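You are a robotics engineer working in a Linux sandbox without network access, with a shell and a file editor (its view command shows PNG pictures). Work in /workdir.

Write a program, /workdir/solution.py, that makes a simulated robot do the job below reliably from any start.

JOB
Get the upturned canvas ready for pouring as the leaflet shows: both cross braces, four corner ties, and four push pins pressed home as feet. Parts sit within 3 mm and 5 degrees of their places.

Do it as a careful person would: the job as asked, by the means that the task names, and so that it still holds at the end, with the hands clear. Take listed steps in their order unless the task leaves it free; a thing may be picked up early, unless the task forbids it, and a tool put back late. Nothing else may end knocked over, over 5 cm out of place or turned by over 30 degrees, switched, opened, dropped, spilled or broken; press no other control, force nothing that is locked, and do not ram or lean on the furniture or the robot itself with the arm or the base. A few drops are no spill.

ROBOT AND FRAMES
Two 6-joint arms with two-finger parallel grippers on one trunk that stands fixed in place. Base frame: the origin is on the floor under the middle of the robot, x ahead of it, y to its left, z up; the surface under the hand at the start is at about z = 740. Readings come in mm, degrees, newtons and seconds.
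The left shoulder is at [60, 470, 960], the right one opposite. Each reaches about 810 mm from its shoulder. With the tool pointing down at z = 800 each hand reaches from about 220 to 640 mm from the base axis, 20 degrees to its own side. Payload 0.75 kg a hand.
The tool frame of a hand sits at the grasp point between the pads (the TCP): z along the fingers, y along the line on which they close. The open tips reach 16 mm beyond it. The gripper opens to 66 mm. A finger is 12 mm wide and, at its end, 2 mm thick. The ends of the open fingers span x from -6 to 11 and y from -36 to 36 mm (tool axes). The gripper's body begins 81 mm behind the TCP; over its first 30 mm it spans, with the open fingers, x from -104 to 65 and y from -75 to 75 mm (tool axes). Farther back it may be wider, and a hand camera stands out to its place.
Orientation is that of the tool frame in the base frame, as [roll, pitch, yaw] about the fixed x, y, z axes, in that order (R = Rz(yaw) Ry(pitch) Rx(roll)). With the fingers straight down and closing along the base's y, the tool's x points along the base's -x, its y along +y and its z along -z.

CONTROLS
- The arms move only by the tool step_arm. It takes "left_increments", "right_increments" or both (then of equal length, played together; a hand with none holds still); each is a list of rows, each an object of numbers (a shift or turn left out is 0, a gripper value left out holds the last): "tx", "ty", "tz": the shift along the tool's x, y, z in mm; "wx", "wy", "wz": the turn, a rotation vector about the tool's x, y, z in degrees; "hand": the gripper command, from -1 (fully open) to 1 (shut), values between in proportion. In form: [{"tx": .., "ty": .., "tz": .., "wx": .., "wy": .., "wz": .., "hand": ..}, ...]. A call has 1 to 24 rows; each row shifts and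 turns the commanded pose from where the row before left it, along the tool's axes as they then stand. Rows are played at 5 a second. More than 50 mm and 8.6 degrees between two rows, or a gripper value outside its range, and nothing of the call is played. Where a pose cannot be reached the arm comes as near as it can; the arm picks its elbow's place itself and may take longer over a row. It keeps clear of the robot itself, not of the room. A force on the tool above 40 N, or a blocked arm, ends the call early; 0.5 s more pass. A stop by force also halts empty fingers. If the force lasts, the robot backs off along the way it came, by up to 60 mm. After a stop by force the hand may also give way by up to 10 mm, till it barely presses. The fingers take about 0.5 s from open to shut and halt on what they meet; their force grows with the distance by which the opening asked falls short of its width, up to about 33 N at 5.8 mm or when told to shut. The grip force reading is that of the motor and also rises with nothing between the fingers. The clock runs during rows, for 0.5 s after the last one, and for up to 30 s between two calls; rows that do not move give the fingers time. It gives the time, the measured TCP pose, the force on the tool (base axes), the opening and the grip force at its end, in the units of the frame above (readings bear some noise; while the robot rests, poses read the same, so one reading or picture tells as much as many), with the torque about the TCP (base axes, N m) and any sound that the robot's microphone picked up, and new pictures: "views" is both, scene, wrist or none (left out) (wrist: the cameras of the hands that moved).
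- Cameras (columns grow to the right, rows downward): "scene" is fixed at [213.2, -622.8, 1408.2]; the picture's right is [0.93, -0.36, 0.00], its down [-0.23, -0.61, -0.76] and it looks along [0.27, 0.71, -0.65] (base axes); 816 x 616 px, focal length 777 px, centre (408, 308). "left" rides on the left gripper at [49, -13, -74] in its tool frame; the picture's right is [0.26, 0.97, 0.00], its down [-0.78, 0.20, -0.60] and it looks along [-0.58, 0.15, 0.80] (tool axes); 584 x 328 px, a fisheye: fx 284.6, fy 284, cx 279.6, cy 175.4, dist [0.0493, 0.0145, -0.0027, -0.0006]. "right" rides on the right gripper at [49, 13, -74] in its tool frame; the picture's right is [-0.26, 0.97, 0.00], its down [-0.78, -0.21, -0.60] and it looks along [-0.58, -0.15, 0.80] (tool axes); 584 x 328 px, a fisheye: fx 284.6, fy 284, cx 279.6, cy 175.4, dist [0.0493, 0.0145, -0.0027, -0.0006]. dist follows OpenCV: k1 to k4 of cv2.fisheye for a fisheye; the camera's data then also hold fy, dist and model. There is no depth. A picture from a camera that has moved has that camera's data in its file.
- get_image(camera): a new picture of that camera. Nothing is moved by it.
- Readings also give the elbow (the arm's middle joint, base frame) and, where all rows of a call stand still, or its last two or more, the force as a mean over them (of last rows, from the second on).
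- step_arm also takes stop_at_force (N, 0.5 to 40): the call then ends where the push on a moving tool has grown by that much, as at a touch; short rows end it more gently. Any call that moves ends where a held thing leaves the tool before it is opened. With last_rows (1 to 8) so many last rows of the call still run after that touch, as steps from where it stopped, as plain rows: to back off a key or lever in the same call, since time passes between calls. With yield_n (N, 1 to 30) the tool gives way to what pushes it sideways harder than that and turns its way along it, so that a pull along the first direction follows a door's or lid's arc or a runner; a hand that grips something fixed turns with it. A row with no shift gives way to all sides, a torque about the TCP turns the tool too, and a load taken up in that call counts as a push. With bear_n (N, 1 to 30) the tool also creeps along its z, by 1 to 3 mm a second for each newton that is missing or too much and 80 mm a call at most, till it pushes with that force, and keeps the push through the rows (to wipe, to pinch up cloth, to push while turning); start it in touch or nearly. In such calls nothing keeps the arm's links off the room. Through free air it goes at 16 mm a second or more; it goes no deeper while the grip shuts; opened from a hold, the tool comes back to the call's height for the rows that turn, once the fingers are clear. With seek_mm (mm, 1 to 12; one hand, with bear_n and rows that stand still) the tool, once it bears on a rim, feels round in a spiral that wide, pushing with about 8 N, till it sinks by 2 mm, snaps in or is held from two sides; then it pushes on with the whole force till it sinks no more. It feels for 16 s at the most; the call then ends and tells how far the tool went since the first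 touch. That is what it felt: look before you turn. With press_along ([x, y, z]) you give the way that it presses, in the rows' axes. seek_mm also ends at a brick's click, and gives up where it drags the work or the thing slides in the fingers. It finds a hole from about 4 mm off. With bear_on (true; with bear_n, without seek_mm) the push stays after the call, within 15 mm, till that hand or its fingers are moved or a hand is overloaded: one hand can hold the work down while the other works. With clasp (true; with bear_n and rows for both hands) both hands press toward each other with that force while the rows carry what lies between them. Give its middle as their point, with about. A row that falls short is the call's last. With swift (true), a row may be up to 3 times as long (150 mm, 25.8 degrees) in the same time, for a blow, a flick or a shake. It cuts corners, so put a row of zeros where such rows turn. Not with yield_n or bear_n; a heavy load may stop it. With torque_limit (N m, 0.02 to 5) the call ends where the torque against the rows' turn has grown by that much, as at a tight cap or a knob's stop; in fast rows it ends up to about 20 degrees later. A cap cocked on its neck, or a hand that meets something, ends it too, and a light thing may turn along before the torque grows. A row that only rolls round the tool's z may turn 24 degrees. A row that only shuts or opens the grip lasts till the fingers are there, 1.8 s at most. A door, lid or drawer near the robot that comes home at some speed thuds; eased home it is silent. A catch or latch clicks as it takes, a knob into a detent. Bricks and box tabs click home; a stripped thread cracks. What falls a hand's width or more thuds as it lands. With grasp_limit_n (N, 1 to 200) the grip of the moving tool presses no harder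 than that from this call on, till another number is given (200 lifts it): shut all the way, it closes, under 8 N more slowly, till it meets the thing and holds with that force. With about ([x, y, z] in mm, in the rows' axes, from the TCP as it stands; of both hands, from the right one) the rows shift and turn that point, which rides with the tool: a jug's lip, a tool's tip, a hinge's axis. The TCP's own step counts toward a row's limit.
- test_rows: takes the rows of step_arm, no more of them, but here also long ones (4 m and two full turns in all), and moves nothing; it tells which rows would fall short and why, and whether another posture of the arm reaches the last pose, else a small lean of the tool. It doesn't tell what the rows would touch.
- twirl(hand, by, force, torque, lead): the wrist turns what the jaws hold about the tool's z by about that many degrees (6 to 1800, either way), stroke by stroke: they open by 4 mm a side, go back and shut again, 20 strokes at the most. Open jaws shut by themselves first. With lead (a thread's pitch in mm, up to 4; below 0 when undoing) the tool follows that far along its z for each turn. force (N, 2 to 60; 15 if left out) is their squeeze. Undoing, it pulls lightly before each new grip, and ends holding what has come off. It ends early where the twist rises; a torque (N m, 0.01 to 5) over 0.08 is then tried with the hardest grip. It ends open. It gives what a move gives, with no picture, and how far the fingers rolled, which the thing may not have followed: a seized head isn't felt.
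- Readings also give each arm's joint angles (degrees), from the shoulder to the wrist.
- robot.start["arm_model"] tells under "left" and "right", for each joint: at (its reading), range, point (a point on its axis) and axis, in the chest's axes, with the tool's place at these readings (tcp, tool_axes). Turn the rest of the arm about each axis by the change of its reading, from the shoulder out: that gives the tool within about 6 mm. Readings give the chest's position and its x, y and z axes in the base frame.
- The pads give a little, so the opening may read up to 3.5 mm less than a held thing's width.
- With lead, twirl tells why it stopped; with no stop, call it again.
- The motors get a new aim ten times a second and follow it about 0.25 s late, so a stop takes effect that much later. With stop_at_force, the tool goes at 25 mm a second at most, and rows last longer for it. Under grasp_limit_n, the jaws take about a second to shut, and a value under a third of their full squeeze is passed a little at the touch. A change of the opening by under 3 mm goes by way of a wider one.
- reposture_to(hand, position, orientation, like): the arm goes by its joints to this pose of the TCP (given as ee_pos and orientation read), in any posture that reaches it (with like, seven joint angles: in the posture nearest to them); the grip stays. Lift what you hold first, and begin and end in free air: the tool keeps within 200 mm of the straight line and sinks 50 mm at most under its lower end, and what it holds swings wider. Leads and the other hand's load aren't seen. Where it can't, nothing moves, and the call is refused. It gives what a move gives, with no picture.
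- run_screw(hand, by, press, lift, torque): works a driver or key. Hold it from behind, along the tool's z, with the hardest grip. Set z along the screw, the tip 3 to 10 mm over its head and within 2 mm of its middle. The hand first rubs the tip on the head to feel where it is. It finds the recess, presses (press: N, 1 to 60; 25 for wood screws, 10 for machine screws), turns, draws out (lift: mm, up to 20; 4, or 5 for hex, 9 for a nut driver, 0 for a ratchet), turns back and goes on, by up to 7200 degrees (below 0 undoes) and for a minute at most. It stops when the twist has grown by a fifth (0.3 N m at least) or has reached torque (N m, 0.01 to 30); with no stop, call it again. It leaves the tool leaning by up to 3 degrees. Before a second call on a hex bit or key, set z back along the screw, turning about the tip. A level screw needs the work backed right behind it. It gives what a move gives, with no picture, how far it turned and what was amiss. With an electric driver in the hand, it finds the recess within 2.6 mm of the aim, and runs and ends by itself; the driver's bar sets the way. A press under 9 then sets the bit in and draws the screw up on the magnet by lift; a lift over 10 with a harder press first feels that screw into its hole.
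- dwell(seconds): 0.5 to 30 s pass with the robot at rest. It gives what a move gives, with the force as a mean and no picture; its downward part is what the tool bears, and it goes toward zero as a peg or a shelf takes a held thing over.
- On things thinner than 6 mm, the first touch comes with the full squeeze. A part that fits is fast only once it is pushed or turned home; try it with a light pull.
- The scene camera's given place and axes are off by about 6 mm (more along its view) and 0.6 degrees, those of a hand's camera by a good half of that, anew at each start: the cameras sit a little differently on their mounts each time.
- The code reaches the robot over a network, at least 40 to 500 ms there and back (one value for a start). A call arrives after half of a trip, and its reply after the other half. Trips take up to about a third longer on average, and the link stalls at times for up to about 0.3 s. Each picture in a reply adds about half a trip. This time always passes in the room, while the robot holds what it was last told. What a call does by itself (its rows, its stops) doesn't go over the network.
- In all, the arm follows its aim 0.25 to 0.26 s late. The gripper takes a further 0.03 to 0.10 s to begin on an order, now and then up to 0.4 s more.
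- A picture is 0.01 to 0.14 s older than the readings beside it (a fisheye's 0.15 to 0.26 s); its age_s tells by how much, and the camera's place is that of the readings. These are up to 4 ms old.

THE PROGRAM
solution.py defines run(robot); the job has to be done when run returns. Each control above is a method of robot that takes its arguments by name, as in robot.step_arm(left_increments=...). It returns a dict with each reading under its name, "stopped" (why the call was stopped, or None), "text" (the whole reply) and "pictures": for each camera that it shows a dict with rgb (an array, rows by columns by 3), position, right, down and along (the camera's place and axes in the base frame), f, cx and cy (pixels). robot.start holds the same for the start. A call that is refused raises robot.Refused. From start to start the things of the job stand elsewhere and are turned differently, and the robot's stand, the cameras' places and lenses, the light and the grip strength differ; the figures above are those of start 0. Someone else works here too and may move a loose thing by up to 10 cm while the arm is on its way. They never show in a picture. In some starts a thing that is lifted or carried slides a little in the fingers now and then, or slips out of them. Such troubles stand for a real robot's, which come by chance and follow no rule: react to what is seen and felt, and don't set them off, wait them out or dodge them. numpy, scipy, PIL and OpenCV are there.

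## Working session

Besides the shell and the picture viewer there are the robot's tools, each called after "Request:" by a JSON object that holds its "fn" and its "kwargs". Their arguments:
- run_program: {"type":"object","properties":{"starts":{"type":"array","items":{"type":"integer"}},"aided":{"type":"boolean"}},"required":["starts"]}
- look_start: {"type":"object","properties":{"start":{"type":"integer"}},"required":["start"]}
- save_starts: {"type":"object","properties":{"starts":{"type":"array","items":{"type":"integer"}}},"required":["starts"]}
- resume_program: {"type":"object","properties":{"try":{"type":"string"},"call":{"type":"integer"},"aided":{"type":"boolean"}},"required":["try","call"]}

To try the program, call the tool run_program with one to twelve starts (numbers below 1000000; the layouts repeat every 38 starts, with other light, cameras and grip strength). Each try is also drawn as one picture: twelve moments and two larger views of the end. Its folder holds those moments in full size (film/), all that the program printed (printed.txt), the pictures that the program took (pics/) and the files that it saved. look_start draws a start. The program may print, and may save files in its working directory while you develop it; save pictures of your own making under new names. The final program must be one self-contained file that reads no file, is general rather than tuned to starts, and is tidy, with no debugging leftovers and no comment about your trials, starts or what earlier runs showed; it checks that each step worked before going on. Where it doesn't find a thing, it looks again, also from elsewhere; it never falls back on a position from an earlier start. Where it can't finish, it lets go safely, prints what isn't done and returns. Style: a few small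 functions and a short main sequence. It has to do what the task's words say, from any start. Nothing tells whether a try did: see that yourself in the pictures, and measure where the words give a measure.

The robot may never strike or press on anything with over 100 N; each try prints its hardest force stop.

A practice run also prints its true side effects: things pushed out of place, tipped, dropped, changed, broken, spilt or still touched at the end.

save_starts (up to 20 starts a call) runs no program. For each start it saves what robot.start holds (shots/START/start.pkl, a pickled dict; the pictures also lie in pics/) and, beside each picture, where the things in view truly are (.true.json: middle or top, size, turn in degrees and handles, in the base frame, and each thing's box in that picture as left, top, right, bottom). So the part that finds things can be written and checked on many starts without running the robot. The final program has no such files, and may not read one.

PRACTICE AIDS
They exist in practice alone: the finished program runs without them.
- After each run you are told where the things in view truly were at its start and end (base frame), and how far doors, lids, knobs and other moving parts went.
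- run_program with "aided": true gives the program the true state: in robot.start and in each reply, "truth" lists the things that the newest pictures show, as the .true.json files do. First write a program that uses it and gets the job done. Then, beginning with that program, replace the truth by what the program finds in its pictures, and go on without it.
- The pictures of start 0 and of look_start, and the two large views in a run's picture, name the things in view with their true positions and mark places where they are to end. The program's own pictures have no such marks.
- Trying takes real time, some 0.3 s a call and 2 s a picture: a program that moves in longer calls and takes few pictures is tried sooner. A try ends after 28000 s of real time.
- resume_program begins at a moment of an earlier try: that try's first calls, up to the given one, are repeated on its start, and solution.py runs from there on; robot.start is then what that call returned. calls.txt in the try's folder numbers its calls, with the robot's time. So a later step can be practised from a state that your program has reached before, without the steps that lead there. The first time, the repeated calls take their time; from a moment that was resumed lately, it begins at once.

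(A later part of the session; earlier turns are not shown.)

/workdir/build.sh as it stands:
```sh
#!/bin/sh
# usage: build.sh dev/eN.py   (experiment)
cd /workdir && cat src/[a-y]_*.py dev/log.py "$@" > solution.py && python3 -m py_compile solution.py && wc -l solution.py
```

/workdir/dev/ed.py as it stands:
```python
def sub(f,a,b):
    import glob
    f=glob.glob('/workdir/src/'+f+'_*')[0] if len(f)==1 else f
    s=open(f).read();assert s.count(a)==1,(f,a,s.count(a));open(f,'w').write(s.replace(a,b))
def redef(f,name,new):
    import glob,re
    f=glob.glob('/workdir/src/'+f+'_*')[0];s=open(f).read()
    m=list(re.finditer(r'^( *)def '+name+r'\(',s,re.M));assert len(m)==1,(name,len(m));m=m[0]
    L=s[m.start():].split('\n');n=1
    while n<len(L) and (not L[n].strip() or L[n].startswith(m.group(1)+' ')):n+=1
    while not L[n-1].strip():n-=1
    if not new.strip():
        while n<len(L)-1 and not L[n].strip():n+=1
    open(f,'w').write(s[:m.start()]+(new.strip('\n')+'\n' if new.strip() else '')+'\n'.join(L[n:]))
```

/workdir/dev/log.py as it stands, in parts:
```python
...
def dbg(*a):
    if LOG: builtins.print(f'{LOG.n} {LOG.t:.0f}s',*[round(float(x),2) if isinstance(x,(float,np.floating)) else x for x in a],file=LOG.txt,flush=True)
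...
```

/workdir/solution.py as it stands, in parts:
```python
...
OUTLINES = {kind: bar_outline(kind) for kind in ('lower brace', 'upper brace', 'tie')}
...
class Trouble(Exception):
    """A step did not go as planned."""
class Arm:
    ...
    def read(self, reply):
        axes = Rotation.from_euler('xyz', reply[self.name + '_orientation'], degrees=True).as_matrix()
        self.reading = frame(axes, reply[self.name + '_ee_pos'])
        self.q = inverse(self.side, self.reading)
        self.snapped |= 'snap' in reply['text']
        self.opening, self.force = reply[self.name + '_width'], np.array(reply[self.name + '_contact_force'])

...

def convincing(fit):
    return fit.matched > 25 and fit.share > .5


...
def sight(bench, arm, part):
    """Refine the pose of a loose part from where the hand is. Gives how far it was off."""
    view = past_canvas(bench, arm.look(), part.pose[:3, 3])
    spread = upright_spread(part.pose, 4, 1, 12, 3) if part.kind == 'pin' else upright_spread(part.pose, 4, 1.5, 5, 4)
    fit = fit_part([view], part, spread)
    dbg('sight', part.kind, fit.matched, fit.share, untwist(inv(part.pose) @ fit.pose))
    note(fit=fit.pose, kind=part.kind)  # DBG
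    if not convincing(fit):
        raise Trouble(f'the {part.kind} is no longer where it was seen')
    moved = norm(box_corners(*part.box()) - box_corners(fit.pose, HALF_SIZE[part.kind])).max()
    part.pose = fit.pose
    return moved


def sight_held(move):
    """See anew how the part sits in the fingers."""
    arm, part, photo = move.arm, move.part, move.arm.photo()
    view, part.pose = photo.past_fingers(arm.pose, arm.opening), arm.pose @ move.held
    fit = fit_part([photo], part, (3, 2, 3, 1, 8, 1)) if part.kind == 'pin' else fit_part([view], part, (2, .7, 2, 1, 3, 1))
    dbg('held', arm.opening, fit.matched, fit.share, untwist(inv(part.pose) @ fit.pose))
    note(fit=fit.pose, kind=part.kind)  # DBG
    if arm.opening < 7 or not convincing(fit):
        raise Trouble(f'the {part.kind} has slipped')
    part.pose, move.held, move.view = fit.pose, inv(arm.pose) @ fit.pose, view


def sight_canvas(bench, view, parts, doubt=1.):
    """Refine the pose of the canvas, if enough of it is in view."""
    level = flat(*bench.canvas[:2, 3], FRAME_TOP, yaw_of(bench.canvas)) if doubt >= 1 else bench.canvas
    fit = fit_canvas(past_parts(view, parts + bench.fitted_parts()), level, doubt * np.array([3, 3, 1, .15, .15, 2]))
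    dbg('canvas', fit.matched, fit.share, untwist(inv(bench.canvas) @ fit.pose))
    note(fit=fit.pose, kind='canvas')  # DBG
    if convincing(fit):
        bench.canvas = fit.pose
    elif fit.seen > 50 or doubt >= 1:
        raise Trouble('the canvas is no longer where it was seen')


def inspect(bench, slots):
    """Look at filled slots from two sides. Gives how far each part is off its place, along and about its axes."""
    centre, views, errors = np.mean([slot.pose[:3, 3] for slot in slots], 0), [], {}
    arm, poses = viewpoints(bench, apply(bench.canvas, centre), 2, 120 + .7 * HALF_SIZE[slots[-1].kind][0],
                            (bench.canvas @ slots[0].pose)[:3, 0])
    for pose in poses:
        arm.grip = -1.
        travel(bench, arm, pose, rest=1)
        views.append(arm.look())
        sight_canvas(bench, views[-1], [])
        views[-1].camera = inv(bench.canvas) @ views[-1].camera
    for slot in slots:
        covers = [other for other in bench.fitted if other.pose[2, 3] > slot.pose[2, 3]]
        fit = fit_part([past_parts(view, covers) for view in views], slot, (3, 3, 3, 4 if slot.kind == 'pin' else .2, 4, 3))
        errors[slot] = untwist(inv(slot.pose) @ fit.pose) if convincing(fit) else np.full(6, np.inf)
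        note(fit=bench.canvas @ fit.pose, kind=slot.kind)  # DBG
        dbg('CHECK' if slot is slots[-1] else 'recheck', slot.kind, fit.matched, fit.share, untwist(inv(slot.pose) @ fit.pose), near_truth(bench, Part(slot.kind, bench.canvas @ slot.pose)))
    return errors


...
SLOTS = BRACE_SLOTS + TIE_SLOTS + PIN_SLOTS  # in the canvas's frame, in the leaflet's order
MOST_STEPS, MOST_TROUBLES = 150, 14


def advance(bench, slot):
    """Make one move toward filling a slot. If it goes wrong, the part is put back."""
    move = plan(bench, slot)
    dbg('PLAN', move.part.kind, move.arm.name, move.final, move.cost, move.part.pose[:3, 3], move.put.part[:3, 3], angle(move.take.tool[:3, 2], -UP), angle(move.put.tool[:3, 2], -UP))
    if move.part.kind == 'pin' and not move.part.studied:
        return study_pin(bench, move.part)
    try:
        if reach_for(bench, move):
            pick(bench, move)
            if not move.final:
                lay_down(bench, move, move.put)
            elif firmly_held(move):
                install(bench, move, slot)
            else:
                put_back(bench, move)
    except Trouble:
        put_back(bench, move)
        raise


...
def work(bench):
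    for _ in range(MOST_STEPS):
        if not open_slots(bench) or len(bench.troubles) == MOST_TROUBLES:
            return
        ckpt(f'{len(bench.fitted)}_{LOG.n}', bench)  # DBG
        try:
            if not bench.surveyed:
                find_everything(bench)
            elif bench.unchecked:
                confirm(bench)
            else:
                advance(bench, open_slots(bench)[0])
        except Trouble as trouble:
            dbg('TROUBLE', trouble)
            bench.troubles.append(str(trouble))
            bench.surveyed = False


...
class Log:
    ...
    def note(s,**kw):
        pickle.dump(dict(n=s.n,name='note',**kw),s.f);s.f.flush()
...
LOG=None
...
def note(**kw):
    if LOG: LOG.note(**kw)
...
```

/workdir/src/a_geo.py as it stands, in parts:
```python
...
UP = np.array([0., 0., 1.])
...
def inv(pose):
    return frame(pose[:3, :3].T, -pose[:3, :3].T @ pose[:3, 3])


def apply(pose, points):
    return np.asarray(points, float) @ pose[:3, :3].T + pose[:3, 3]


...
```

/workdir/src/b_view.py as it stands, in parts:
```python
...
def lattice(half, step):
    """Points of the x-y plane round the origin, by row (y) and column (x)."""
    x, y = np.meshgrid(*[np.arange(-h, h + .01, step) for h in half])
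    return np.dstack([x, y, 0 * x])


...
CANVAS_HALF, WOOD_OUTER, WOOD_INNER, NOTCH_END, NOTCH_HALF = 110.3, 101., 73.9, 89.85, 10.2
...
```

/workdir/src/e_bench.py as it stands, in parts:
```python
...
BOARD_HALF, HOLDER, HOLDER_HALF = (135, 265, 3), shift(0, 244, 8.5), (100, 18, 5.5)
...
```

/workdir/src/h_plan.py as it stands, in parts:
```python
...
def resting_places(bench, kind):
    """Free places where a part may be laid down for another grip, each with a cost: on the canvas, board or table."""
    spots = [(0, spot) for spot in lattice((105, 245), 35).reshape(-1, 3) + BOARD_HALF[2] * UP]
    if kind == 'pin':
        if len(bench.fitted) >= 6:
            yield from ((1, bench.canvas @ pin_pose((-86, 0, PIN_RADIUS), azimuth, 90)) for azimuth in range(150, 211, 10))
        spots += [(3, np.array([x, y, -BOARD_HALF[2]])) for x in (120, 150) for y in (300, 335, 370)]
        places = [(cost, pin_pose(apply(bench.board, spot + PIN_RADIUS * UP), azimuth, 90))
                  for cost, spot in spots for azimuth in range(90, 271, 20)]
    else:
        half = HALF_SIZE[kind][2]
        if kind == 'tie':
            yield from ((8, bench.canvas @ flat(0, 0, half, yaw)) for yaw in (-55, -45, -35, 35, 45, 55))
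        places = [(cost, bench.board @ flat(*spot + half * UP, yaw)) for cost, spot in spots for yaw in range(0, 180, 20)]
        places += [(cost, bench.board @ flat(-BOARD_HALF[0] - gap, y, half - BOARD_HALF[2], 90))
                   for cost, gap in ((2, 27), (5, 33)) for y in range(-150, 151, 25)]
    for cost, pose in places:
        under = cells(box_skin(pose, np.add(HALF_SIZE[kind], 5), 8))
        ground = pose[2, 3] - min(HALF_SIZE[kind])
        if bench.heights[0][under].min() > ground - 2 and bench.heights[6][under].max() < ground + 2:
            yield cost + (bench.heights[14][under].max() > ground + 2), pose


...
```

```bash
cd /workdir && cat src/g_survey.py; cat dev/log.py; cat dev/e33.py dev/t9.py; cat s.sh d.sh
```

```text
# ---------------------------------------------------------------- finding the things on the table

# Arm, spot in the board's frame, lean and roll of the tool.
SURVEY_VIEWS = [(1, (150, -40), 20, 30), (1, (80, -210), 10, 70), (1, (-70, -210), 0, 30), (1, (-140, -60), 0, -60),
                (0, (-140, 60), 0, 60), (0, (-110, 240), 0, -20), (0, (20, 220), 10, -70), (0, (150, 290), 15, 60),
                (0, (150, 110), 20, -30), (0, (0, 60), 10, 0)]
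FIGURE, FIGURE_HALF = shift(69, -127), (52, 52)  # the leaflet's brown view from above, from the middle of its foot


def board_green(view):
    return (view.red < -.03) & (view.red > -.13) & (abs(view.yellow) < .05)


def bar_brown(view):
    return (view.red > .1) & (view.red < .24) & (view.yellow > .04) & (view.yellow < view.red + .01)


def pin_red(view):
    return view.red - 1.2 * abs(view.yellow) > .16


def cloth_dye(view):
    return (view.light > 120) & ((view.yellow > np.maximum(.15, 1.9 * view.red)) | (view.yellow < -.1) | (view.red < -.18))


def fuse(views, layer, points):
    """The mean of a layer over the views, at points in rows and columns. Near and steep views count most."""
    total, weights = 0, 1e-7
    for view in views:
        toward = view.camera[:3, 3] - points
        seen = sample(np.dstack([layer(view) * view.clear, view.clear]), view.project(points))
        weight = (toward[..., 2] / norm(toward)) ** 6 / norm(toward)
        total, weights = total + seen[..., 0] * weight, weights + seen[..., 1] * weight
    return (total / weights).astype('f4')


def bench_map(views, layer, height):
    return fuse(views, layer, apply(shift(z=height) @ GRID_CENTRE, lattice(GRID_HALF, GRID)))


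def match_rectangle(image, half, yaws):
    """Score, cell and yaw of the best place for a filled rectangle with an empty border; 1 is a perfect match."""
    found = []
    for yaw in yaws:
        beyond = (abs(lattice([int(norm(half[:2]) / GRID + 4) * GRID] * 2, GRID) @ rot('z', yaw))[..., :2] - half[:2]).max(2)
        inside, border = (beyond < 0) & (beyond > -14), (beyond > 2) & (beyond < 9)
        kernel = inside / inside.sum() - .8 * border / border.sum()
        _, score, _, cell = cv2.minMaxLoc(cv2.filter2D(image, -1, kernel, borderType=cv2.BORDER_CONSTANT))
        found.append((score, cell, yaw))
    return max(found)


def erase(image, box):
    rows, cols = cells(box_corners(*box))
    cv2.fillConvexPoly(image, cv2.convexHull(np.c_[cols, rows].astype('i4')), 0)


def find_fixtures(bench, views):
    """Place the board and the leaflet."""
    green = bench_map(views, board_green, BOARD) - .5
    erase(green, (bench.canvas, (CANVAS_HALF, CANVAS_HALF, 1)))
    score, cell, yaw = match_rectangle(green + .5, BOARD_HALF, np.arange(-10, 10.1, .5))
    dbg('board', score, cell_place(*cell), yaw)
    if score > .45:
        bench.board = flat(*cell_place(*cell), BOARD - BOARD_HALF[2], yaw)
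    if bench.board is None:
        raise Trouble('the board cannot be found')
    strip, found = lattice((66, 260), GRID), []
    for ahead in range(130, 290, 3):
        foot = bench.board @ frame(rot('y', -LEAFLET_SLOPE), (ahead, 0, -BOARD_HALF[2]))
        brown = fuse(views[::2], lambda view: (view.red > .04) & (view.yellow > .04), apply(foot @ FIGURE, strip))
        score, (col, row), _ = match_rectangle(brown, FIGURE_HALF, [0])
        found.append((score - .02 * abs(strip[row, col, 0]), foot @ shift(LEAFLET_HALF[0], strip[row, col, 1])))
    score, pose = max(found, key=lambda item: item[0])
    dbg('leaflet', score, apply(pose, (-LEAFLET_HALF[0], 0, 0)))
    if score > .4:
        bench.leaflet = pose
    if bench.leaflet is None:
        raise Trouble('the leaflet cannot be found')
    bench.redraw()


def map_cloth(views):
    """The height of the cloths: how far up from the table all views show their dye."""
    filled = [cv2.morphologyEx(bench_map(views, cloth_dye, TABLE + z), cv2.MORPH_OPEN, disc(3)) > .7 for z in range(6, 50, 10)]
    filled[0] = cv2.dilate(filled[0].astype('u1'), disc(2)) > 0
    return (TABLE + 10 * np.cumprod(filled, 0).sum(0)).astype('f4')


def best_views(views, point, count):
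    def merit(view):
        toward = view.camera[:3, 3] - point
        return view.sees(point + lattice((15, 15), 15).reshape(-1, 3)).mean() ** 2 * toward[2] / norm(toward) ** 2

    return sorted(views, key=merit, reverse=True)[:count]


def lap_sign(views, pose):
    """How clearly the top of a brace is cut across near its middle."""
    points = apply(pose @ shift(z=HALF_SIZE['upper brace'][2]), lattice((45, 6), 1))
    steps = []
    for view in best_views(views, pose[:3, 3], 4):
        light = np.log(sample(view.light, view.project(points)).mean(0) + 1)
        step = abs(light[3:] - light[:-3])
        steps.append(step[29:59].max() - np.percentile(np.r_[step[:26], step[62:]], 70))
    dbg('lap', np.array(steps))
    return np.median(steps)


def find_bars(bench, views):
    """The loose braces and ties. They are looked for on the board first, then on top of other things."""
    bars, known = [], bench.fitted_parts()
    for height in (BOARD + 7, FRAME_TOP, FRAME_TOP + 11):
        brown = bench_map(views, bar_brown, height) - .3
        for kind, count in (('upper brace', 2), ('tie', 4)):
            for _ in range(count - sum(HALF_SIZE[part.kind] == HALF_SIZE[kind] for part in known + bars)):
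                for box in [(bench.board @ HOLDER, np.add(HOLDER_HALF, 2))] + [part.box(3) for part in known + bars]:
                    erase(brown, box)
                score, cell, yaw = match_rectangle(brown + .3, HALF_SIZE[kind], range(0, 180, 3))
                guess = flat(*cell_place(*cell), height - 2, yaw)
                fit = fit_bar(kind, best_views(views, guess[:3, 3], 4), guess, (5, 5, 6, .5, 6, 4), (14, 10, 7, 5, 3, 2))
                dbg('bar', kind, score, fit.share, fit.pose[:3, 3], fit.pose[2, :2], yaw)
                if score < (.45 if kind == 'tie' else .62) or fit.share < .45:
                    break
                bars.append(Part(kind, fit.pose))
        if sum(part.kind != 'pin' for part in known + bars) == 6:
            break
    laps = {part: lap_sign(views, part.pose) for part in bars if part.kind != 'tie' and not known}
    if laps and max(laps.values()) > (.1 if len(laps) == 1 else .04):
        max(laps, key=laps.get).kind = 'lower brace'
    return bars


def solve_pin(views, centre):
    """The best pin pose round a point, whichever way it lies, and how sure it is which end has the needle."""
    spread, edges = [6] * 3 + [30] * 3, functools.partial(pin_edges, YELLOWER)
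    guesses = [pin_pose(centre, 0, 0)] + [pin_pose(centre, azimuth, 90) for azimuth in range(0, 180, 30)]
    guesses += [pin_pose(centre, azimuth, 50) for azimuth in range(0, 360, 90)]
    best = max((fit_edges(views, edges, guess, spread, (18, 12, 8, 5, 3)) for guess in guesses), key=lambda fit: fit.share)
    ways = [fit_pin(views, best.pose @ frame(rot('x', turn)), spread, (5, 3)) for turn in (0, 180)]
    needles = [sum(needle_sign(view, fit.pose) for view in views) + 1.5 * fit.share for fit in ways]
    dbg('pin', ways[0].pose[:3, 3], ways[0].pose[:3, 2], np.array([f.share for f in ways]), ways[0].seen, np.array(needles))
    return ways[np.argmax(needles)], abs(needles[0] - needles[1])


def find_pins(bench, views):
    heights, masked = (749, 756, 765, 774), [past_leaflet(bench, view) for view in views]
    red = np.array([cv2.GaussianBlur(bench_map(masked, pin_red, z), (0, 0), 2) for z in heights])
    pins, known = [], [part for part in bench.fitted_parts() if part.kind == 'pin']
    for _ in range(8):
        for layer, pin in itertools.product(red, known + pins):
            erase(layer, pin.box(4))
        level, row, col = np.unravel_index(red.argmax(), red.shape)
        dbg('red', red.max(), cell_place(col, row), heights[level])
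        if red.max() < .35 or len(known + pins) == 4:
            break
        centre = np.r_[cell_place(col, row), heights[level]]
        fit, _ = solve_pin([past_canvas(bench, view, centre) for view in best_views(views, centre, 4)], centre)
        red[:, max(row - 3, 0):row + 4, max(col - 3, 0):col + 4] = 0
        apart = all(norm(fit.pose[:3, 3] - pin.pose[:3, 3]) > (25 if pin in known else 12) for pin in known + pins)
        if fit.matched > 60 and apart:
            pins.append(Part('pin', fit.pose))
    return pins


def past_leaflet(bench, view):
    """A view without the leaflet, whose pictures look like parts."""
    tiles = lattice((105, 175), 70).reshape(-1, 3)
    return view.without([box_corners(bench.leaflet @ shift(*tile), (40, 35, 1)) for tile in tiles], 0)


def past_canvas(bench, view, point):
    """A view without the canvas, if that may hide something at this point beside it."""
    if abs(apply(inv(bench.canvas), point)[:2]).max() < CANVAS_HALF + 3 or point[2] > FRAME_TOP - 5:
        return view
    tiles = lattice((88, 88), 44).reshape(-1, 3)
    return view.without([box_corners(bench.canvas @ shift(*tile), (22, 22, 0)) for tile in tiles], 1)


def survey(bench, views=()):
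    """Look over the whole bench and note what lies where."""
    views = list(views)
    for index, spot, lean, roll in SURVEY_VIEWS:
        arm = bench.arms[index]
        pose = aimed(bench, arm, apply(bench.board, (*spot, 8)), lean, 12 * bench.variation(), roll + 35 * bench.variation(), 220)
        if strain(arm, pose) < np.inf:
            travel(bench, arm, pose, rest=1)
            views.append(arm.look())
    find_fixtures(bench, views)
    masked = [past_leaflet(bench, view) for view in views]
    bench.cloth = map_cloth(masked[-len(SURVEY_VIEWS):])
    bench.loose, bench.surveyed = find_bars(bench, masked) + find_pins(bench, views), True
    bench.redraw()




import pickle, builtins
np.set_printoptions(precision=2,suppress=True,linewidth=200)
class Log:
    def __init__(s,robot):
        global LOG
        LOG=s;s.txt=open('dbg.txt','w')
        s.r=robot;s.start=robot.start;s.Refused=robot.Refused;s.f=open('log.pkl','wb');s.n=0;s.t=0;s.truth=[];s.put('start',{},robot.start)
    def put(s,name,kw,r):
        if r.get('truth'):s.truth=r['truth']
        s.t=r.get('time_s',s.t);r=dict(r);r['pictures']={c:{k:v for k,v in p.items() if k!='rgb'} for c,p in (r.get('pictures') or {}).items()}
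        pickle.dump(dict(n=s.n,name=name,kw=kw,r=r),s.f);s.f.flush()
        x=[l for l in r['text'].split('\n') if l and not l.startswith(('left','right','chest','time','taken','stops so'))]
        if x:dbg('!!',x)
    def note(s,**kw):
        pickle.dump(dict(n=s.n,name='note',**kw),s.f);s.f.flush()
    def __getattr__(s,name):
        def f(**kw):
            r=getattr(s.r,name)(**kw);s.n+=1;s.put(name,kw,r);return r
        return f
LOG=None
def dbg(*a):
    if LOG: builtins.print(f'{LOG.n} {LOG.t:.0f}s',*[round(float(x),2) if isinstance(x,(float,np.floating)) else x for x in a],file=LOG.txt,flush=True)
def note(**kw):
    if LOG: LOG.note(**kw)
def checkpoint(name,arms,**kw):
    pickle.dump(dict(n=LOG.n,arms=[{k:v for k,v in a.__dict__.items() if k!='robot'} for a in arms],**kw),open(f'ck_{name}.pkl','wb'))
def restore(run,name,robot):
    import glob
    d=pickle.load(open(sorted(glob.glob(f'/workdir/runs/{run}/ck_{name}.pkl'))[-1],'rb'));arms=[]
    for x in d['arms']:
        a=Arm.__new__(Arm);a.__dict__.update(x);a.robot=robot;arms.append(a)
    if LOG:LOG.n=d['n']
    return arms,d
def truth(name=''):
    return [(t['centre'],t.get('yaw'),t.get('tilt')) for t in LOG.truth if name in t['name']]
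def ckpt(name,bench,**kw):
    d=dict(bench.__dict__);d.pop('arms');d.pop('heights');d['failed_holds']=[]
    d['loose']=[dict(p.__dict__) for p in bench.loose];d['fitted']=[SLOTS.index(s) for s in bench.fitted];d['unchecked']=bench.unchecked and SLOTS.index(bench.unchecked)+1
    checkpoint(name,bench.arms,bench=d,**kw)
def rest(run,name,robot):
    arms,d=restore(run,name,robot);b=Bench.__new__(Bench);b.__dict__.update(d['bench']);b.arms=arms;b.failed_holds=[]
    b.loose=[Part(**p) for p in b.loose];b.fitted=[SLOTS[i] for i in b.fitted];b.unchecked=getattr(b,'unchecked',None) and SLOTS[b.unchecked-1];b.redraw();return b
def true_frame(canvas,T):
    c=[t for t in T if 'canvas' in t['name']]
    if not c:return None
    c=c[0];y=yaw_of(canvas);return flat(*c['centre'][:2],764,(c['yaw']-y+45)%90-45+y)
def near_truth(bench,part):
    C=true_frame(bench.canvas,LOG.truth);T=[t for t in LOG.truth if part.kind.split()[-1] in t['name']]
    if C is None or not T:return ''
    p=apply(C@inv(bench.canvas)@part.pose,(0,0,-3.5*(part.kind=='pin')));t=min(T,key=lambda t:norm(p-t['centre'])+99*('brace' in part.kind and (t['tilt']>90)!=('upper' in part.kind)))
    return f"TRUE {(t['centre']-p).round(1)} t{t['tilt']}"
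def run(robot):
    global MOST_STEPS
    robot=Log(robot)
    bench=rest('035_start37','0_57',robot);MOST_STEPS=3
    work(bench)
from lib import *
import sys,time
for a in sys.argv[1:]:
    run,ck=a.split(':');b=rest(run,ck,None);slot=open_slots(b)[0]
    for p in b.loose:
        if p.kind=='pin' and p.studied:p.pose[2,3]=max(p.pose[2,3],748.5)
    t=time.time();m=plan(b,slot);print(a,m.arm.name,m.final,round(m.cost,1),m.part.pose[:3,3],m.put.part[:3,3],yaw_of(m.put.part),m.take.cost,m.put.cost,time.time()-t)
#!/bin/sh
# one-line summaries of runs
for d in /workdir/runs/$1*; do python3 - $d <<'P'
import sys,re
d=sys.argv[1];o=[];last=''
try:L=open(d+'/dbg.txt').read().split('\n')[:-1]
except Exception:L=[]
for l in L:
    w=l.split()
    if len(w)<3:continue
    if w[2]=='CHECK':
        m=re.search(r'TRUE \[(.*)\] t(\d+)',l);k=w[3][0].upper()
        if m:
            v=[float(x) for x in m.group(1).split()];t=int(m.group(2));t=min(t,180-t);e=sum(x*x for x in v)**.5
            o.append(k+(f'({e:.1f},{t})@{w[0]}' if e>1.8 or t>2 else ''))
        else:o.append(k)
    elif w[2]=='TROUBLE':o.append(f'[{w[0]} '+' '.join(w[3:])[:70]+']')
    elif w[2]=='PLAN':o.append('.' if 'True' in l else ',')
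    elif w[2]=='down' and last=='down':o.append('~')
    elif w[2]=='!!' and 'snap' not in l and 'left the tool' not in l:o.append('{'+l[:60]+'}')
    last=w[2]
print(d.split('/')[-1],*(L[-1].split()[:2] if L else ''),''.join(o))
P
done
#!/bin/sh
# dbg of newest (or given) run
d=$(ls -d /workdir/runs/${1:-}* | tail -1); sed 's/  */ /g;s/\[ /[/g;s/ \]/]/g;s/\([^0-9]\)0\./\1./g' $d/dbg.txt
```

```bash
cd /workdir/dev && python3 - <<'E'
from ed import *
sub('h','''    spots = [(0, spot) for spot in lattice((105, 245), 35).reshape(-1, 3) + BOARD_HALF[2] * UP]
''','''    spots = [(0, spot) for spot in lattice((105, 245), 35).reshape(-1, 3) + BOARD_HALF[2] * UP
             if abs(apply(inv(bench.canvas) @ bench.board, spot)[:2]).max() > CANVAS_HALF]
''')
E
cd /workdir && ./build.sh && cd dev && python3 t9.py 035_start37:0_57; cd .. && ./build.sh dev/e33.py
```

```text
1762 solution.py
035_start37:0_57 left False 12.8 [352.74  45.96 761.56] [598.  324.  748.5] -153.434948822922 1.8786105936805957 0.21460864541799118 1.1633262634277344
1767 solution.py
```

Request:
{"fn": "resume_program", "kwargs": {"try": "035_start37", "call": 57, "aided": true}}

```text
start 37: the program ran to its end; ended at 221 s after 67 calls; force stops 0; side effects: none; picture: runs/037_start37/film.png
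truly, at the start (base frame, mm): upturned canvas middle [485.0, -48.0, 759.0], turned -90.0 degrees; cross brace middle [485.0, 98.0, 751.0], turned -180.0 degrees; cross brace middle [485.0, 146.0, 751.0], turned -180.0 degrees; corner tie middle [384.0, -232.0, 750.0], turned -121.0 degrees; corner tie middle [459.0, -246.0, 750.0], turned -92.0 degrees; corner tie middle [511.0, -246.0, 750.0], turned -89.0 degrees; corner tie middle [563.0, -246.0, 750.0], turned -94.0 degrees; red push pin middle [358.0, 43.0, 759.0], turned -4.0 degrees; red push pin middle [459.0, 196.0, 767.0], turned 90.0 degrees; red push pin middle [659.0, 222.0, 749.0], turned 80.0 degrees; red push pin middle [622.0, 182.0, 753.0], turned -89.0 degrees; prep board middle [485.0, -48.0, 748.0], turned -90.0 degrees; yellow t-shirt middle [462.0, 330.0, 763.0], its own corners (two of the hem, then the upper outer ends) [[371.0, 339.0, 742.0], [420.0, 261.0, 755.0], [487.0, 229.0, 751.0], [460.0, 437.0, 741.0]], the middle of its top edge [553.0, 266.0, 754.0], 24% lying open; purple t-shirt middle [449.0, -447.0, 761.0], its own corners (two of the hem, then the upper outer ends) [[406.0, -455.0, 745.0], [392.0, -428.0, 742.0], [435.0, -492.0, 741.0], [392.0, -374.0, 741.0]], the middle of its top edge [488.0, -458.0, 746.0], 27% lying open
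truly, at the end (base frame, mm): upturned canvas middle [485.0, -48.0, 759.0], turned -90.0 degrees; cross brace middle [486.0, 96.0, 751.0], turned 180.0 degrees; cross brace middle [461.0, 129.0, 751.0], turned 179.0 degrees; corner tie middle [384.0, -232.0, 750.0], turned -122.0 degrees; corner tie middle [459.0, -246.0, 750.0], turned -92.0 degrees; corner tie middle [511.0, -246.0, 750.0], turned -89.0 degrees; corner tie middle [563.0, -246.0, 750.0], turned -94.0 degrees; red push pin middle [459.0, 196.0, 767.0], turned 90.0 degrees; red push pin middle [659.0, 222.0, 749.0], turned 80.0 degrees; red push pin middle [622.0, 182.0, 753.0], turned -90.0 degrees; prep board middle [485.0, -48.0, 748.0], turned -90.0 degrees; yellow t-shirt middle [462.0, 330.0, 763.0], its own corners (two of the hem, then the upper outer ends) [[371.0, 339.0, 742.0], [420.0, 261.0, 755.0], [487.0, 229.0, 751.0], [460.0, 437.0, 741.0]], the middle of its top edge [553.0, 266.0, 754.0], 24% lying open; teal paint jar middle [400.0, -650.0, 772.0], turned -100.0 degrees; purple t-shirt middle [449.0, -447.0, 761.0], its own corners (two of the hem, then the upper outer ends) [[406.0, -455.0, 745.0], [392.0, -428.0, 742.0], [435.0, -492.0, 741.0], [392.0, -374.0, 741.0]], the middle of its top edge [488.0, -458.0, 746.0], 27% lying open; gold paint jar middle [385.0, -735.0, 772.0], turned -83.0 degrees; leaflet middle [735.0, -31.0, 873.0], turned -91.0 degrees
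```

```bash
cd /workdir && ./d.sh 037_start37 | cut -c1-160 | head -70
```

```text
57 122s PLAN pin left False 12.78 [352.74 45.96 761.56] [598. 324. 748.5] 48.14 .0
57 122s viewpoints left 19.83
57 122s cross left 772.0 [-46.64 44.68 73.46 -18.69 65.18 -130.89]
59 130s cross left 772.0 [-44.74 35.42 94.11 -34.3 39.43 -8.26]
61 134s pin [352.51 46.44 761.3] [.62 .45 .64] [.95 .83] 190 [1.43 1.24]
61 134s cross left 796.0 [-64.46 44.07 71.82 23.99 66.9 -116.52]
63 139s pin [352.55 46.41 761.33] [.62 .45 .64] [.96 .82] 282 [2.18 1.23]
63 139s PLAN pin left False 12.16 [352.55 46.41 761.33] [598. 289. 748.5] 11.49 40.0
63 139s cross left 788.0 [-56.38 35.75 87.03 1.66 44.13 99.32]
66 150s sight pin 81 .99 [.64 -.08 1.49 -.5 1.34 .01]
69 152s sight pin 77 .99 [-.32 .15 -.71 -.01 -.59 -3.34]
75 158s at [.99 .27 -.16 .08] [-.1 1.6 .9]
76 159s shut 12.6 18
78 161s held 12.6 52 .87 [2.91 .57 -4.39 1. 12.93 .02]
78 161s cross left 788.0 [-6.33 51.55 64.7 -41.08 64.99 103.88]
80 166s held 12.6 46 .79 [.1 .05 .62 .94 .92 -.]
94 180s PLAN lower brace left True 7.23 [478.11 99.28 748.73] [477.51 -47.37 759.] 23.9 24.0
94 180s cross left 812.0 [-52.63 33.8 89.26 28.72 41.95 -68.08]
96 187s sight lower brace 179 .99 [-3.48 .02 2.85 -1.95 .04 .33]
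100 190s sight lower brace 190 .91 [3.39 .19 -1.23 -2.35 .23 .03]
109 198s at [-.35 1.05 -.71 .3] [.1 -2.1 2.8]
110 200s shut 19.1 20.0
112 202s held 19.1 121 .85 [.19 .19 -.04 1.99 -.22 .28]
112 202s firm 19.1 25.3
112 202s stand [. 30.] 17.76 9.44
112 202s cross left 820.0 [-40.58 49.59 56.39 -20.66 59.31 59.6]
114 207s held 19.1 81 .49 [-.23 .19 -.57 -.06 -.23 -.]
114 207s cross left 828.0 [-52.62 31.12 88.01 27.08 45.51 -65.73]
116 212s held 19.1 119 .86 [-1.17 .04 .36 .01 .56 .11]
124 221s TROUBLE the lower brace has slipped
```

View /workdir/runs/037_start37/film.png

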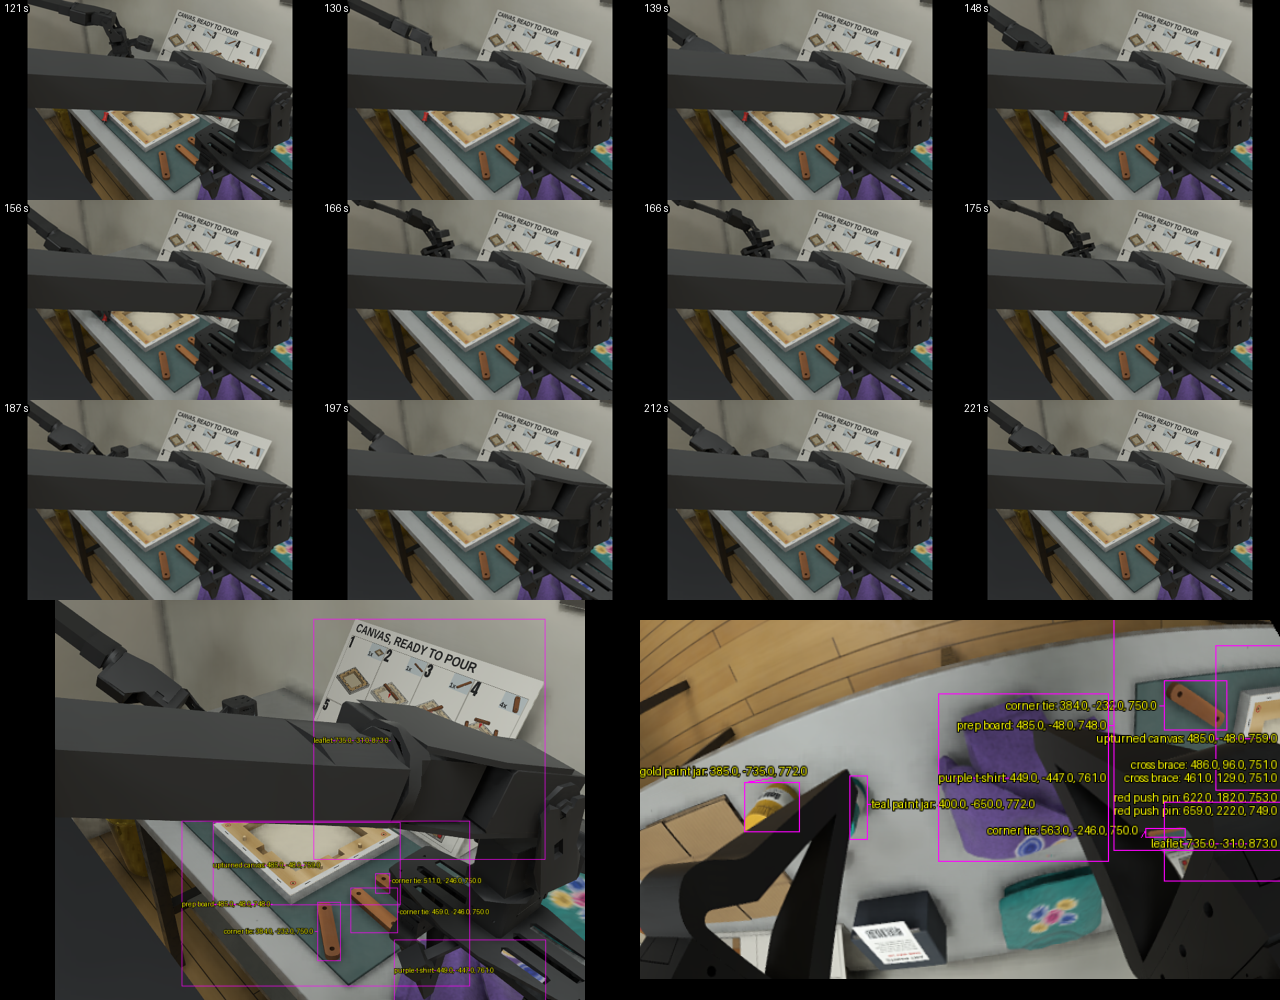

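```bash
cd /workdir/dev && cat ov.py | head -50; python3 ov.py 037_start37 80,112,114,116 2 0,0,584,328 1
```

```text
from lib import *
import sys
def fitsof(d):
    o={}
    for e in load(d):
        if 'fit' in e:o.setdefault(e['n'],[]).append((e['kind'],e['fit']))
        if 'study' in e:o.setdefault(e['n'],[]).append(('pin',e['study']))
    return o
def draw(v,F,k=2):
    im=cv2.resize(v.bgr,None,fx=k,fy=k,interpolation=cv2.INTER_CUBIC)
    for kind,P in F:
        if kind=='pin':drawpin(v,P,im,k=k);continue
        E=canvas_edges(v,P) if kind=='canvas' else bar_edges(kind,v,P)
        _,_,off,seen=find_edges(v,P,E,2)
        for u,o,s in zip(v.project(apply(P,E[:,:3])),off,seen):
            if s:cv2.circle(im,tuple((((u+.5)*k-.5)*16).astype(int).tolist()),14,((0,255,0) if kind!='canvas' else (255,120,0)) if abs(o)<1.2 else (255,0,255),-1,cv2.LINE_AA,4)
    return im
if __name__=='__main__':
    d=rundir(sys.argv[1]);F=fitsof(d);B=looks(d);ims=[]
    box=[int(x) for x in sys.argv[4].split(',')] if len(sys.argv)>4 else [100,0,470,280];k=float(sys.argv[5]) if len(sys.argv)>5 else 2
    for n in map(int,sys.argv[2].split(',')):
        b=min(B,key=lambda b:abs(b['n']-abs(n)));im=draw(mkview(b),F.get(b['n'],[]) if n>0 else [],k)[int(box[1]*k):int(box[3]*k),int(box[0]*k):int(box[2]*k)].copy();cv2.putText(im,str(b['n']),(5,20),0,.6,(0,255,255),2);ims.append(im)
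    cv2.imwrite('/workdir/tmp/a.jpg',mont(ims,int(sys.argv[3]) if len(sys.argv)>3 else 2))
```

View /workdir/tmp/a.jpg

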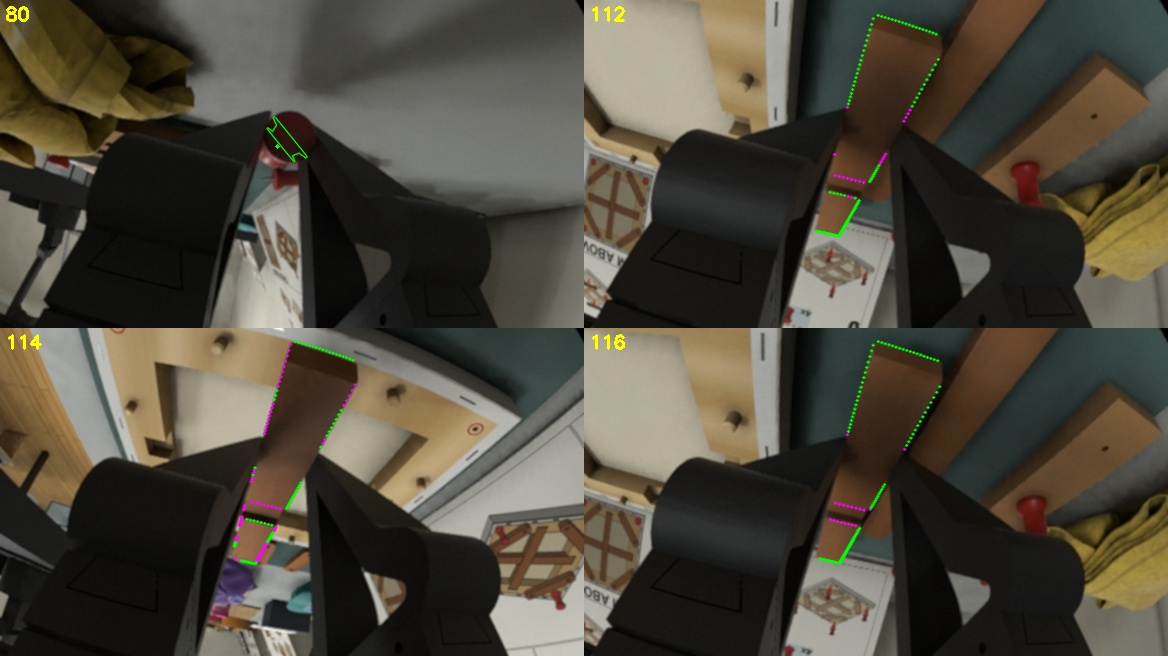

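```bash
cd /workdir && python3 - <<'E'
import glob,re,numpy as np
for d in sorted(glob.glob('runs/03[15]_*')):
    kind=None;S={}
    for l in open(d+'/dbg.txt'):
        w=l.split()
        if len(w)<3:continue
        if w[2]=='PLAN':kind=w[3]
        if w[2]=='held':S.setdefault('h'+kind,[]).append(float(w[5]))
        if w[2]=='canvas':S.setdefault('canvas',[]).append(float(w[4]))
        if w[2] in('CHECK','recheck'):S.setdefault('c'+w[3],[]).append(float(w[6 if 'brace' in l else 5]))
        if w[2]=='sight':S.setdefault('s'+w[3],[]).append(float(w[6 if 'brace' in l else 5]))
    print(d[5:],' '.join(f'{k}:{min(v):.2f}' for k,v in sorted(S.items())))
E
```

```text
031_start20 canvas:0.82 clower:0.89 cpin:0.95 ctie:0.78 cupper:0.68 hlower:0.63 hpin:0.68 htie:0.71 hupper:0.85 slower:0.96 spin:0.97 stie:0.99 supper:0.95
031_start21 canvas:0.83 clower:0.91 cpin:0.96 ctie:0.75 cupper:0.84 hlower:0.67 hpin:0.65 htie:0.81 hupper:0.77 slower:0.95 spin:0.00 stie:0.98 supper:1.00
031_start24 canvas:0.87 clower:0.90 cpin:0.95 ctie:0.80 cupper:0.83 hlower:0.61 hpin:0.72 htie:0.67 hupper:0.91 slower:0.92 spin:0.90 stie:0.96 supper:1.00
031_start25 canvas:0.83 clower:0.90 cpin:0.99 ctie:0.75 cupper:0.89 hlower:0.73 hpin:0.71 htie:0.70 hupper:0.85 slower:0.96 spin:0.78 stie:0.04 supper:1.00
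031_start26 canvas:0.85 clower:0.75 cpin:0.97 ctie:0.76 cupper:0.91 hlower:0.69 hpin:0.71 htie:0.70 hupper:0.85 slower:0.93 spin:0.93 stie:0.98 supper:1.00
031_start27 canvas:0.81 clower:0.92 cpin:0.94 ctie:0.78 cupper:0.83 hlower:0.63 hpin:0.41 htie:0.60 hupper:0.84 slower:0.95 spin:0.94 stie:0.98 supper:0.98
031_start32 canvas:0.47 clower:0.77 cpin:0.95 ctie:0.78 cupper:0.64 hlower:0.67 hpin:0.69 htie:0.75 hupper:0.89 slower:0.94 spin:0.98 stie:0.09 supper:0.94
031_start36 canvas:0.84 clower:0.89 cpin:0.91 ctie:0.73 cupper:0.72 hlower:0.70 hpin:0.72 htie:0.68 hupper:0.85 slower:0.93 spin:0.94 stie:0.08 supper:0.99
031_start49 canvas:0.76 clower:0.76 cpin:0.97 ctie:0.71 cupper:0.59 hlower:0.62 hpin:0.70 htie:0.72 hupper:0.72 slower:0.88 spin:0.79 stie:0.92 supper:0.93
031_start50 canvas:0.86 clower:0.84 cpin:0.94 ctie:0.57 cupper:0.67 hlower:0.71 hpin:0.67 htie:0.66 hupper:0.72 slower:0.86 spin:0.87 stie:0.96 supper:0.94
031_start57 canvas:0.33 clower:0.77 cpin:0.97 ctie:0.74 cupper:0.56 hlower:0.71 hpin:0.74 htie:0.74 hupper:0.93 slower:0.89 spin:0.90 stie:0.98 supper:0.94
031_start69 canvas:0.83 clower:0.82 cpin:0.96 ctie:0.76 cupper:0.58 hlower:0.77 hpin:0.78 htie:0.70 hupper:0.81 slower:0.90 spin:0.91 stie:0.98 supper:0.95
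035_start28 canvas:0.65 clower:0.79 cpin:0.97 ctie:0.73 cupper:0.61 hlower:0.76 hpin:0.71 htie:0.65 hupper:0.89 slower:0.85 spin:0.95 stie:0.97 supper:0.96
035_start30 canvas:0.10 clower:0.91 cpin:0.94 ctie:0.75 cupper:0.83 hlower:0.59 hpin:0.64 htie:0.76 hupper:0.74 slower:0.89 spin:0.84 stie:0.98 supper:0.99
035_start35 canvas:0.82 clower:0.72 cpin:0.92 ctie:0.56 cupper:0.79 hlower:0.79 hpin:0.66 htie:0.73 hupper:0.88 slower:0.88 spin:0.83 stie:0.98 supper:0.98
035_start37 canvas:0.85 clower:0.90 cpin:0.94 ctie:0.72 cupper:0.80 hlower:0.51 hpin:0.70 htie:0.79 hupper:0.63 slower:0.89 spin:0.90 stie:0.99 supper:0.01
035_start38 canvas:0.75 clower:0.86 cpin:0.89 ctie:0.73 cupper:0.74 hlower:0.77 hpin:0.72 htie:0.71 hupper:0.87 slower:0.96 spin:0.94 stie:0.96 supper:0.96
035_start39 canvas:0.77 clower:0.92 cpin:0.96 ctie:0.73 cupper:0.85 hlower:0.55 hpin:0.71 htie:0.73 hupper:0.88 slower:0.92 spin:0.88 stie:0.93 supper:0.99
035_start40 canvas:0.85 clower:0.81 cpin:0.89 ctie:0.72 cupper:0.68 hlower:0.74 hpin:0.75 htie:0.71 hupper:0.95 slower:0.87 spin:0.94 stie:0.94 supper:0.98
035_start41 canvas:0.86 clower:0.77 cpin:0.98 ctie:0.66 cupper:0.63 hlower:0.71 hpin:0.45 htie:0.66 hupper:0.87 slower:0.92 spin:0.41 stie:0.94 supper:1.00
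035_start42 canvas:0.35 clower:0.77 cpin:0.95 ctie:0.72 cupper:0.61 hlower:0.72 hpin:0.69 htie:0.72 hupper:0.84 slower:0.95 spin:0.96 stie:0.90 supper:0.96
035_start43 canvas:0.81 clower:0.80 cpin:0.93 ctie:0.73 cupper:0.65 hlower:0.73 hpin:0.71 htie:0.72 hupper:0.90 slower:0.87 spin:0.93 stie:0.98 supper:0.96
035_start46 canvas:0.84 clower:0.88 cpin:0.97 ctie:0.77 cupper:0.74 hlower:0.73 hpin:0.72 htie:0.82 hupper:0.81 slower:0.88 spin:0.93 stie:0.96 supper:0.95
035_start48 canvas:0.82 clower:0.81 cpin:0.97 ctie:0.65 cupper:0.58 hlower:0.70 hpin:0.72 htie:0.53 hupper:0.82 slower:0.88 spin:0.92 stie:0.96 supper:0.99
```

```bash
cd /workdir/dev && python3 - <<'E'
from ed import *
sub('i','''def convincing(fit):
    return fit.matched > 25 and fit.share > .5
''','''def convincing(fit, kind):
    """Whether enough of a thing's edges were found. Those of a bar stand out poorly against the frame's wood."""
    return fit.matched > 25 and fit.share > (.36 if kind in OUTLINES else .5)
''')
sub('i','''    if not convincing(fit):
        raise Trouble(f'the {part.kind} is no longer''','''    if not convincing(fit, part.kind):
        raise Trouble(f'the {part.kind} is no longer''')
sub('i','''arm.opening < 7 or not convincing(fit):''','''arm.opening < 7 or not convincing(fit, part.kind):''')
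sub('i','''    if convincing(fit):
        bench.canvas''','''    if convincing(fit, 'canvas'):
        bench.canvas''')
sub('i','''if convincing(fit) else np.full''','''if convincing(fit, slot.kind) else np.full''')
sub('j','''MOST_STEPS, MOST_TROUBLES = 150, 14
''','''MOST_STEPS, MOST_TROUBLES = 150, 14
MISHAPS = (Trouble, ValueError, IndexError, cv2.error)  # a step that fails, or a fit that breaks down
''')
sub('j','''    except Trouble:
        put_back''','''    except MISHAPS:
        put_back''')
sub('j','''        except Trouble as trouble:''','''        except MISHAPS as trouble:''')
E
cd /workdir && grep -n "convincing" src/* && cat > final.sh <<'E'
#!/bin/sh
# tidy build without the development log
cd /workdir && python3 - <<'P'
import glob,re
t=''.join(open(f).read() for f in sorted(glob.glob('src/[a-y]_*.py')))
L=[l for l in t.split('\n') if '# DBG' not in l and not re.match(r'\s*(dbg|note)\(',l)]
open('solution.py','w').write('\n'.join(L).rstrip()+'\n')
P
python3 -m py_compile solution.py && wc solution.py && (python3 -m pyflakes solution.py 2>&1 | head); grep -n "dbg\|note(\|LOG\|truth" solution.py
E
chmod +x final.sh && ./final.sh; awk 'length>130' solution.py | wc -l; awk 'length>120' solution.py | wc -l
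```

```text
src/i_act.py:19:def convincing(fit, kind):
src/i_act.py:71:    if not convincing(fit, part.kind):
src/i_act.py:85:    if arm.opening < 7 or not convincing(fit, part.kind):
src/i_act.py:96:    if convincing(fit, 'canvas'):
src/i_act.py:116:        errors[slot] = untwist(inv(slot.pose) @ fit.pose) if convincing(fit, slot.kind) else np.full(6, np.inf)
 1670 10319 78356 solution.py
python3.13: No module named pyflakes
0
24
```

```bash
cd /workdir && ./build.sh && rm -rf old/src_038 && cp -r src old/src_038
```

```text
1764 solution.py
```

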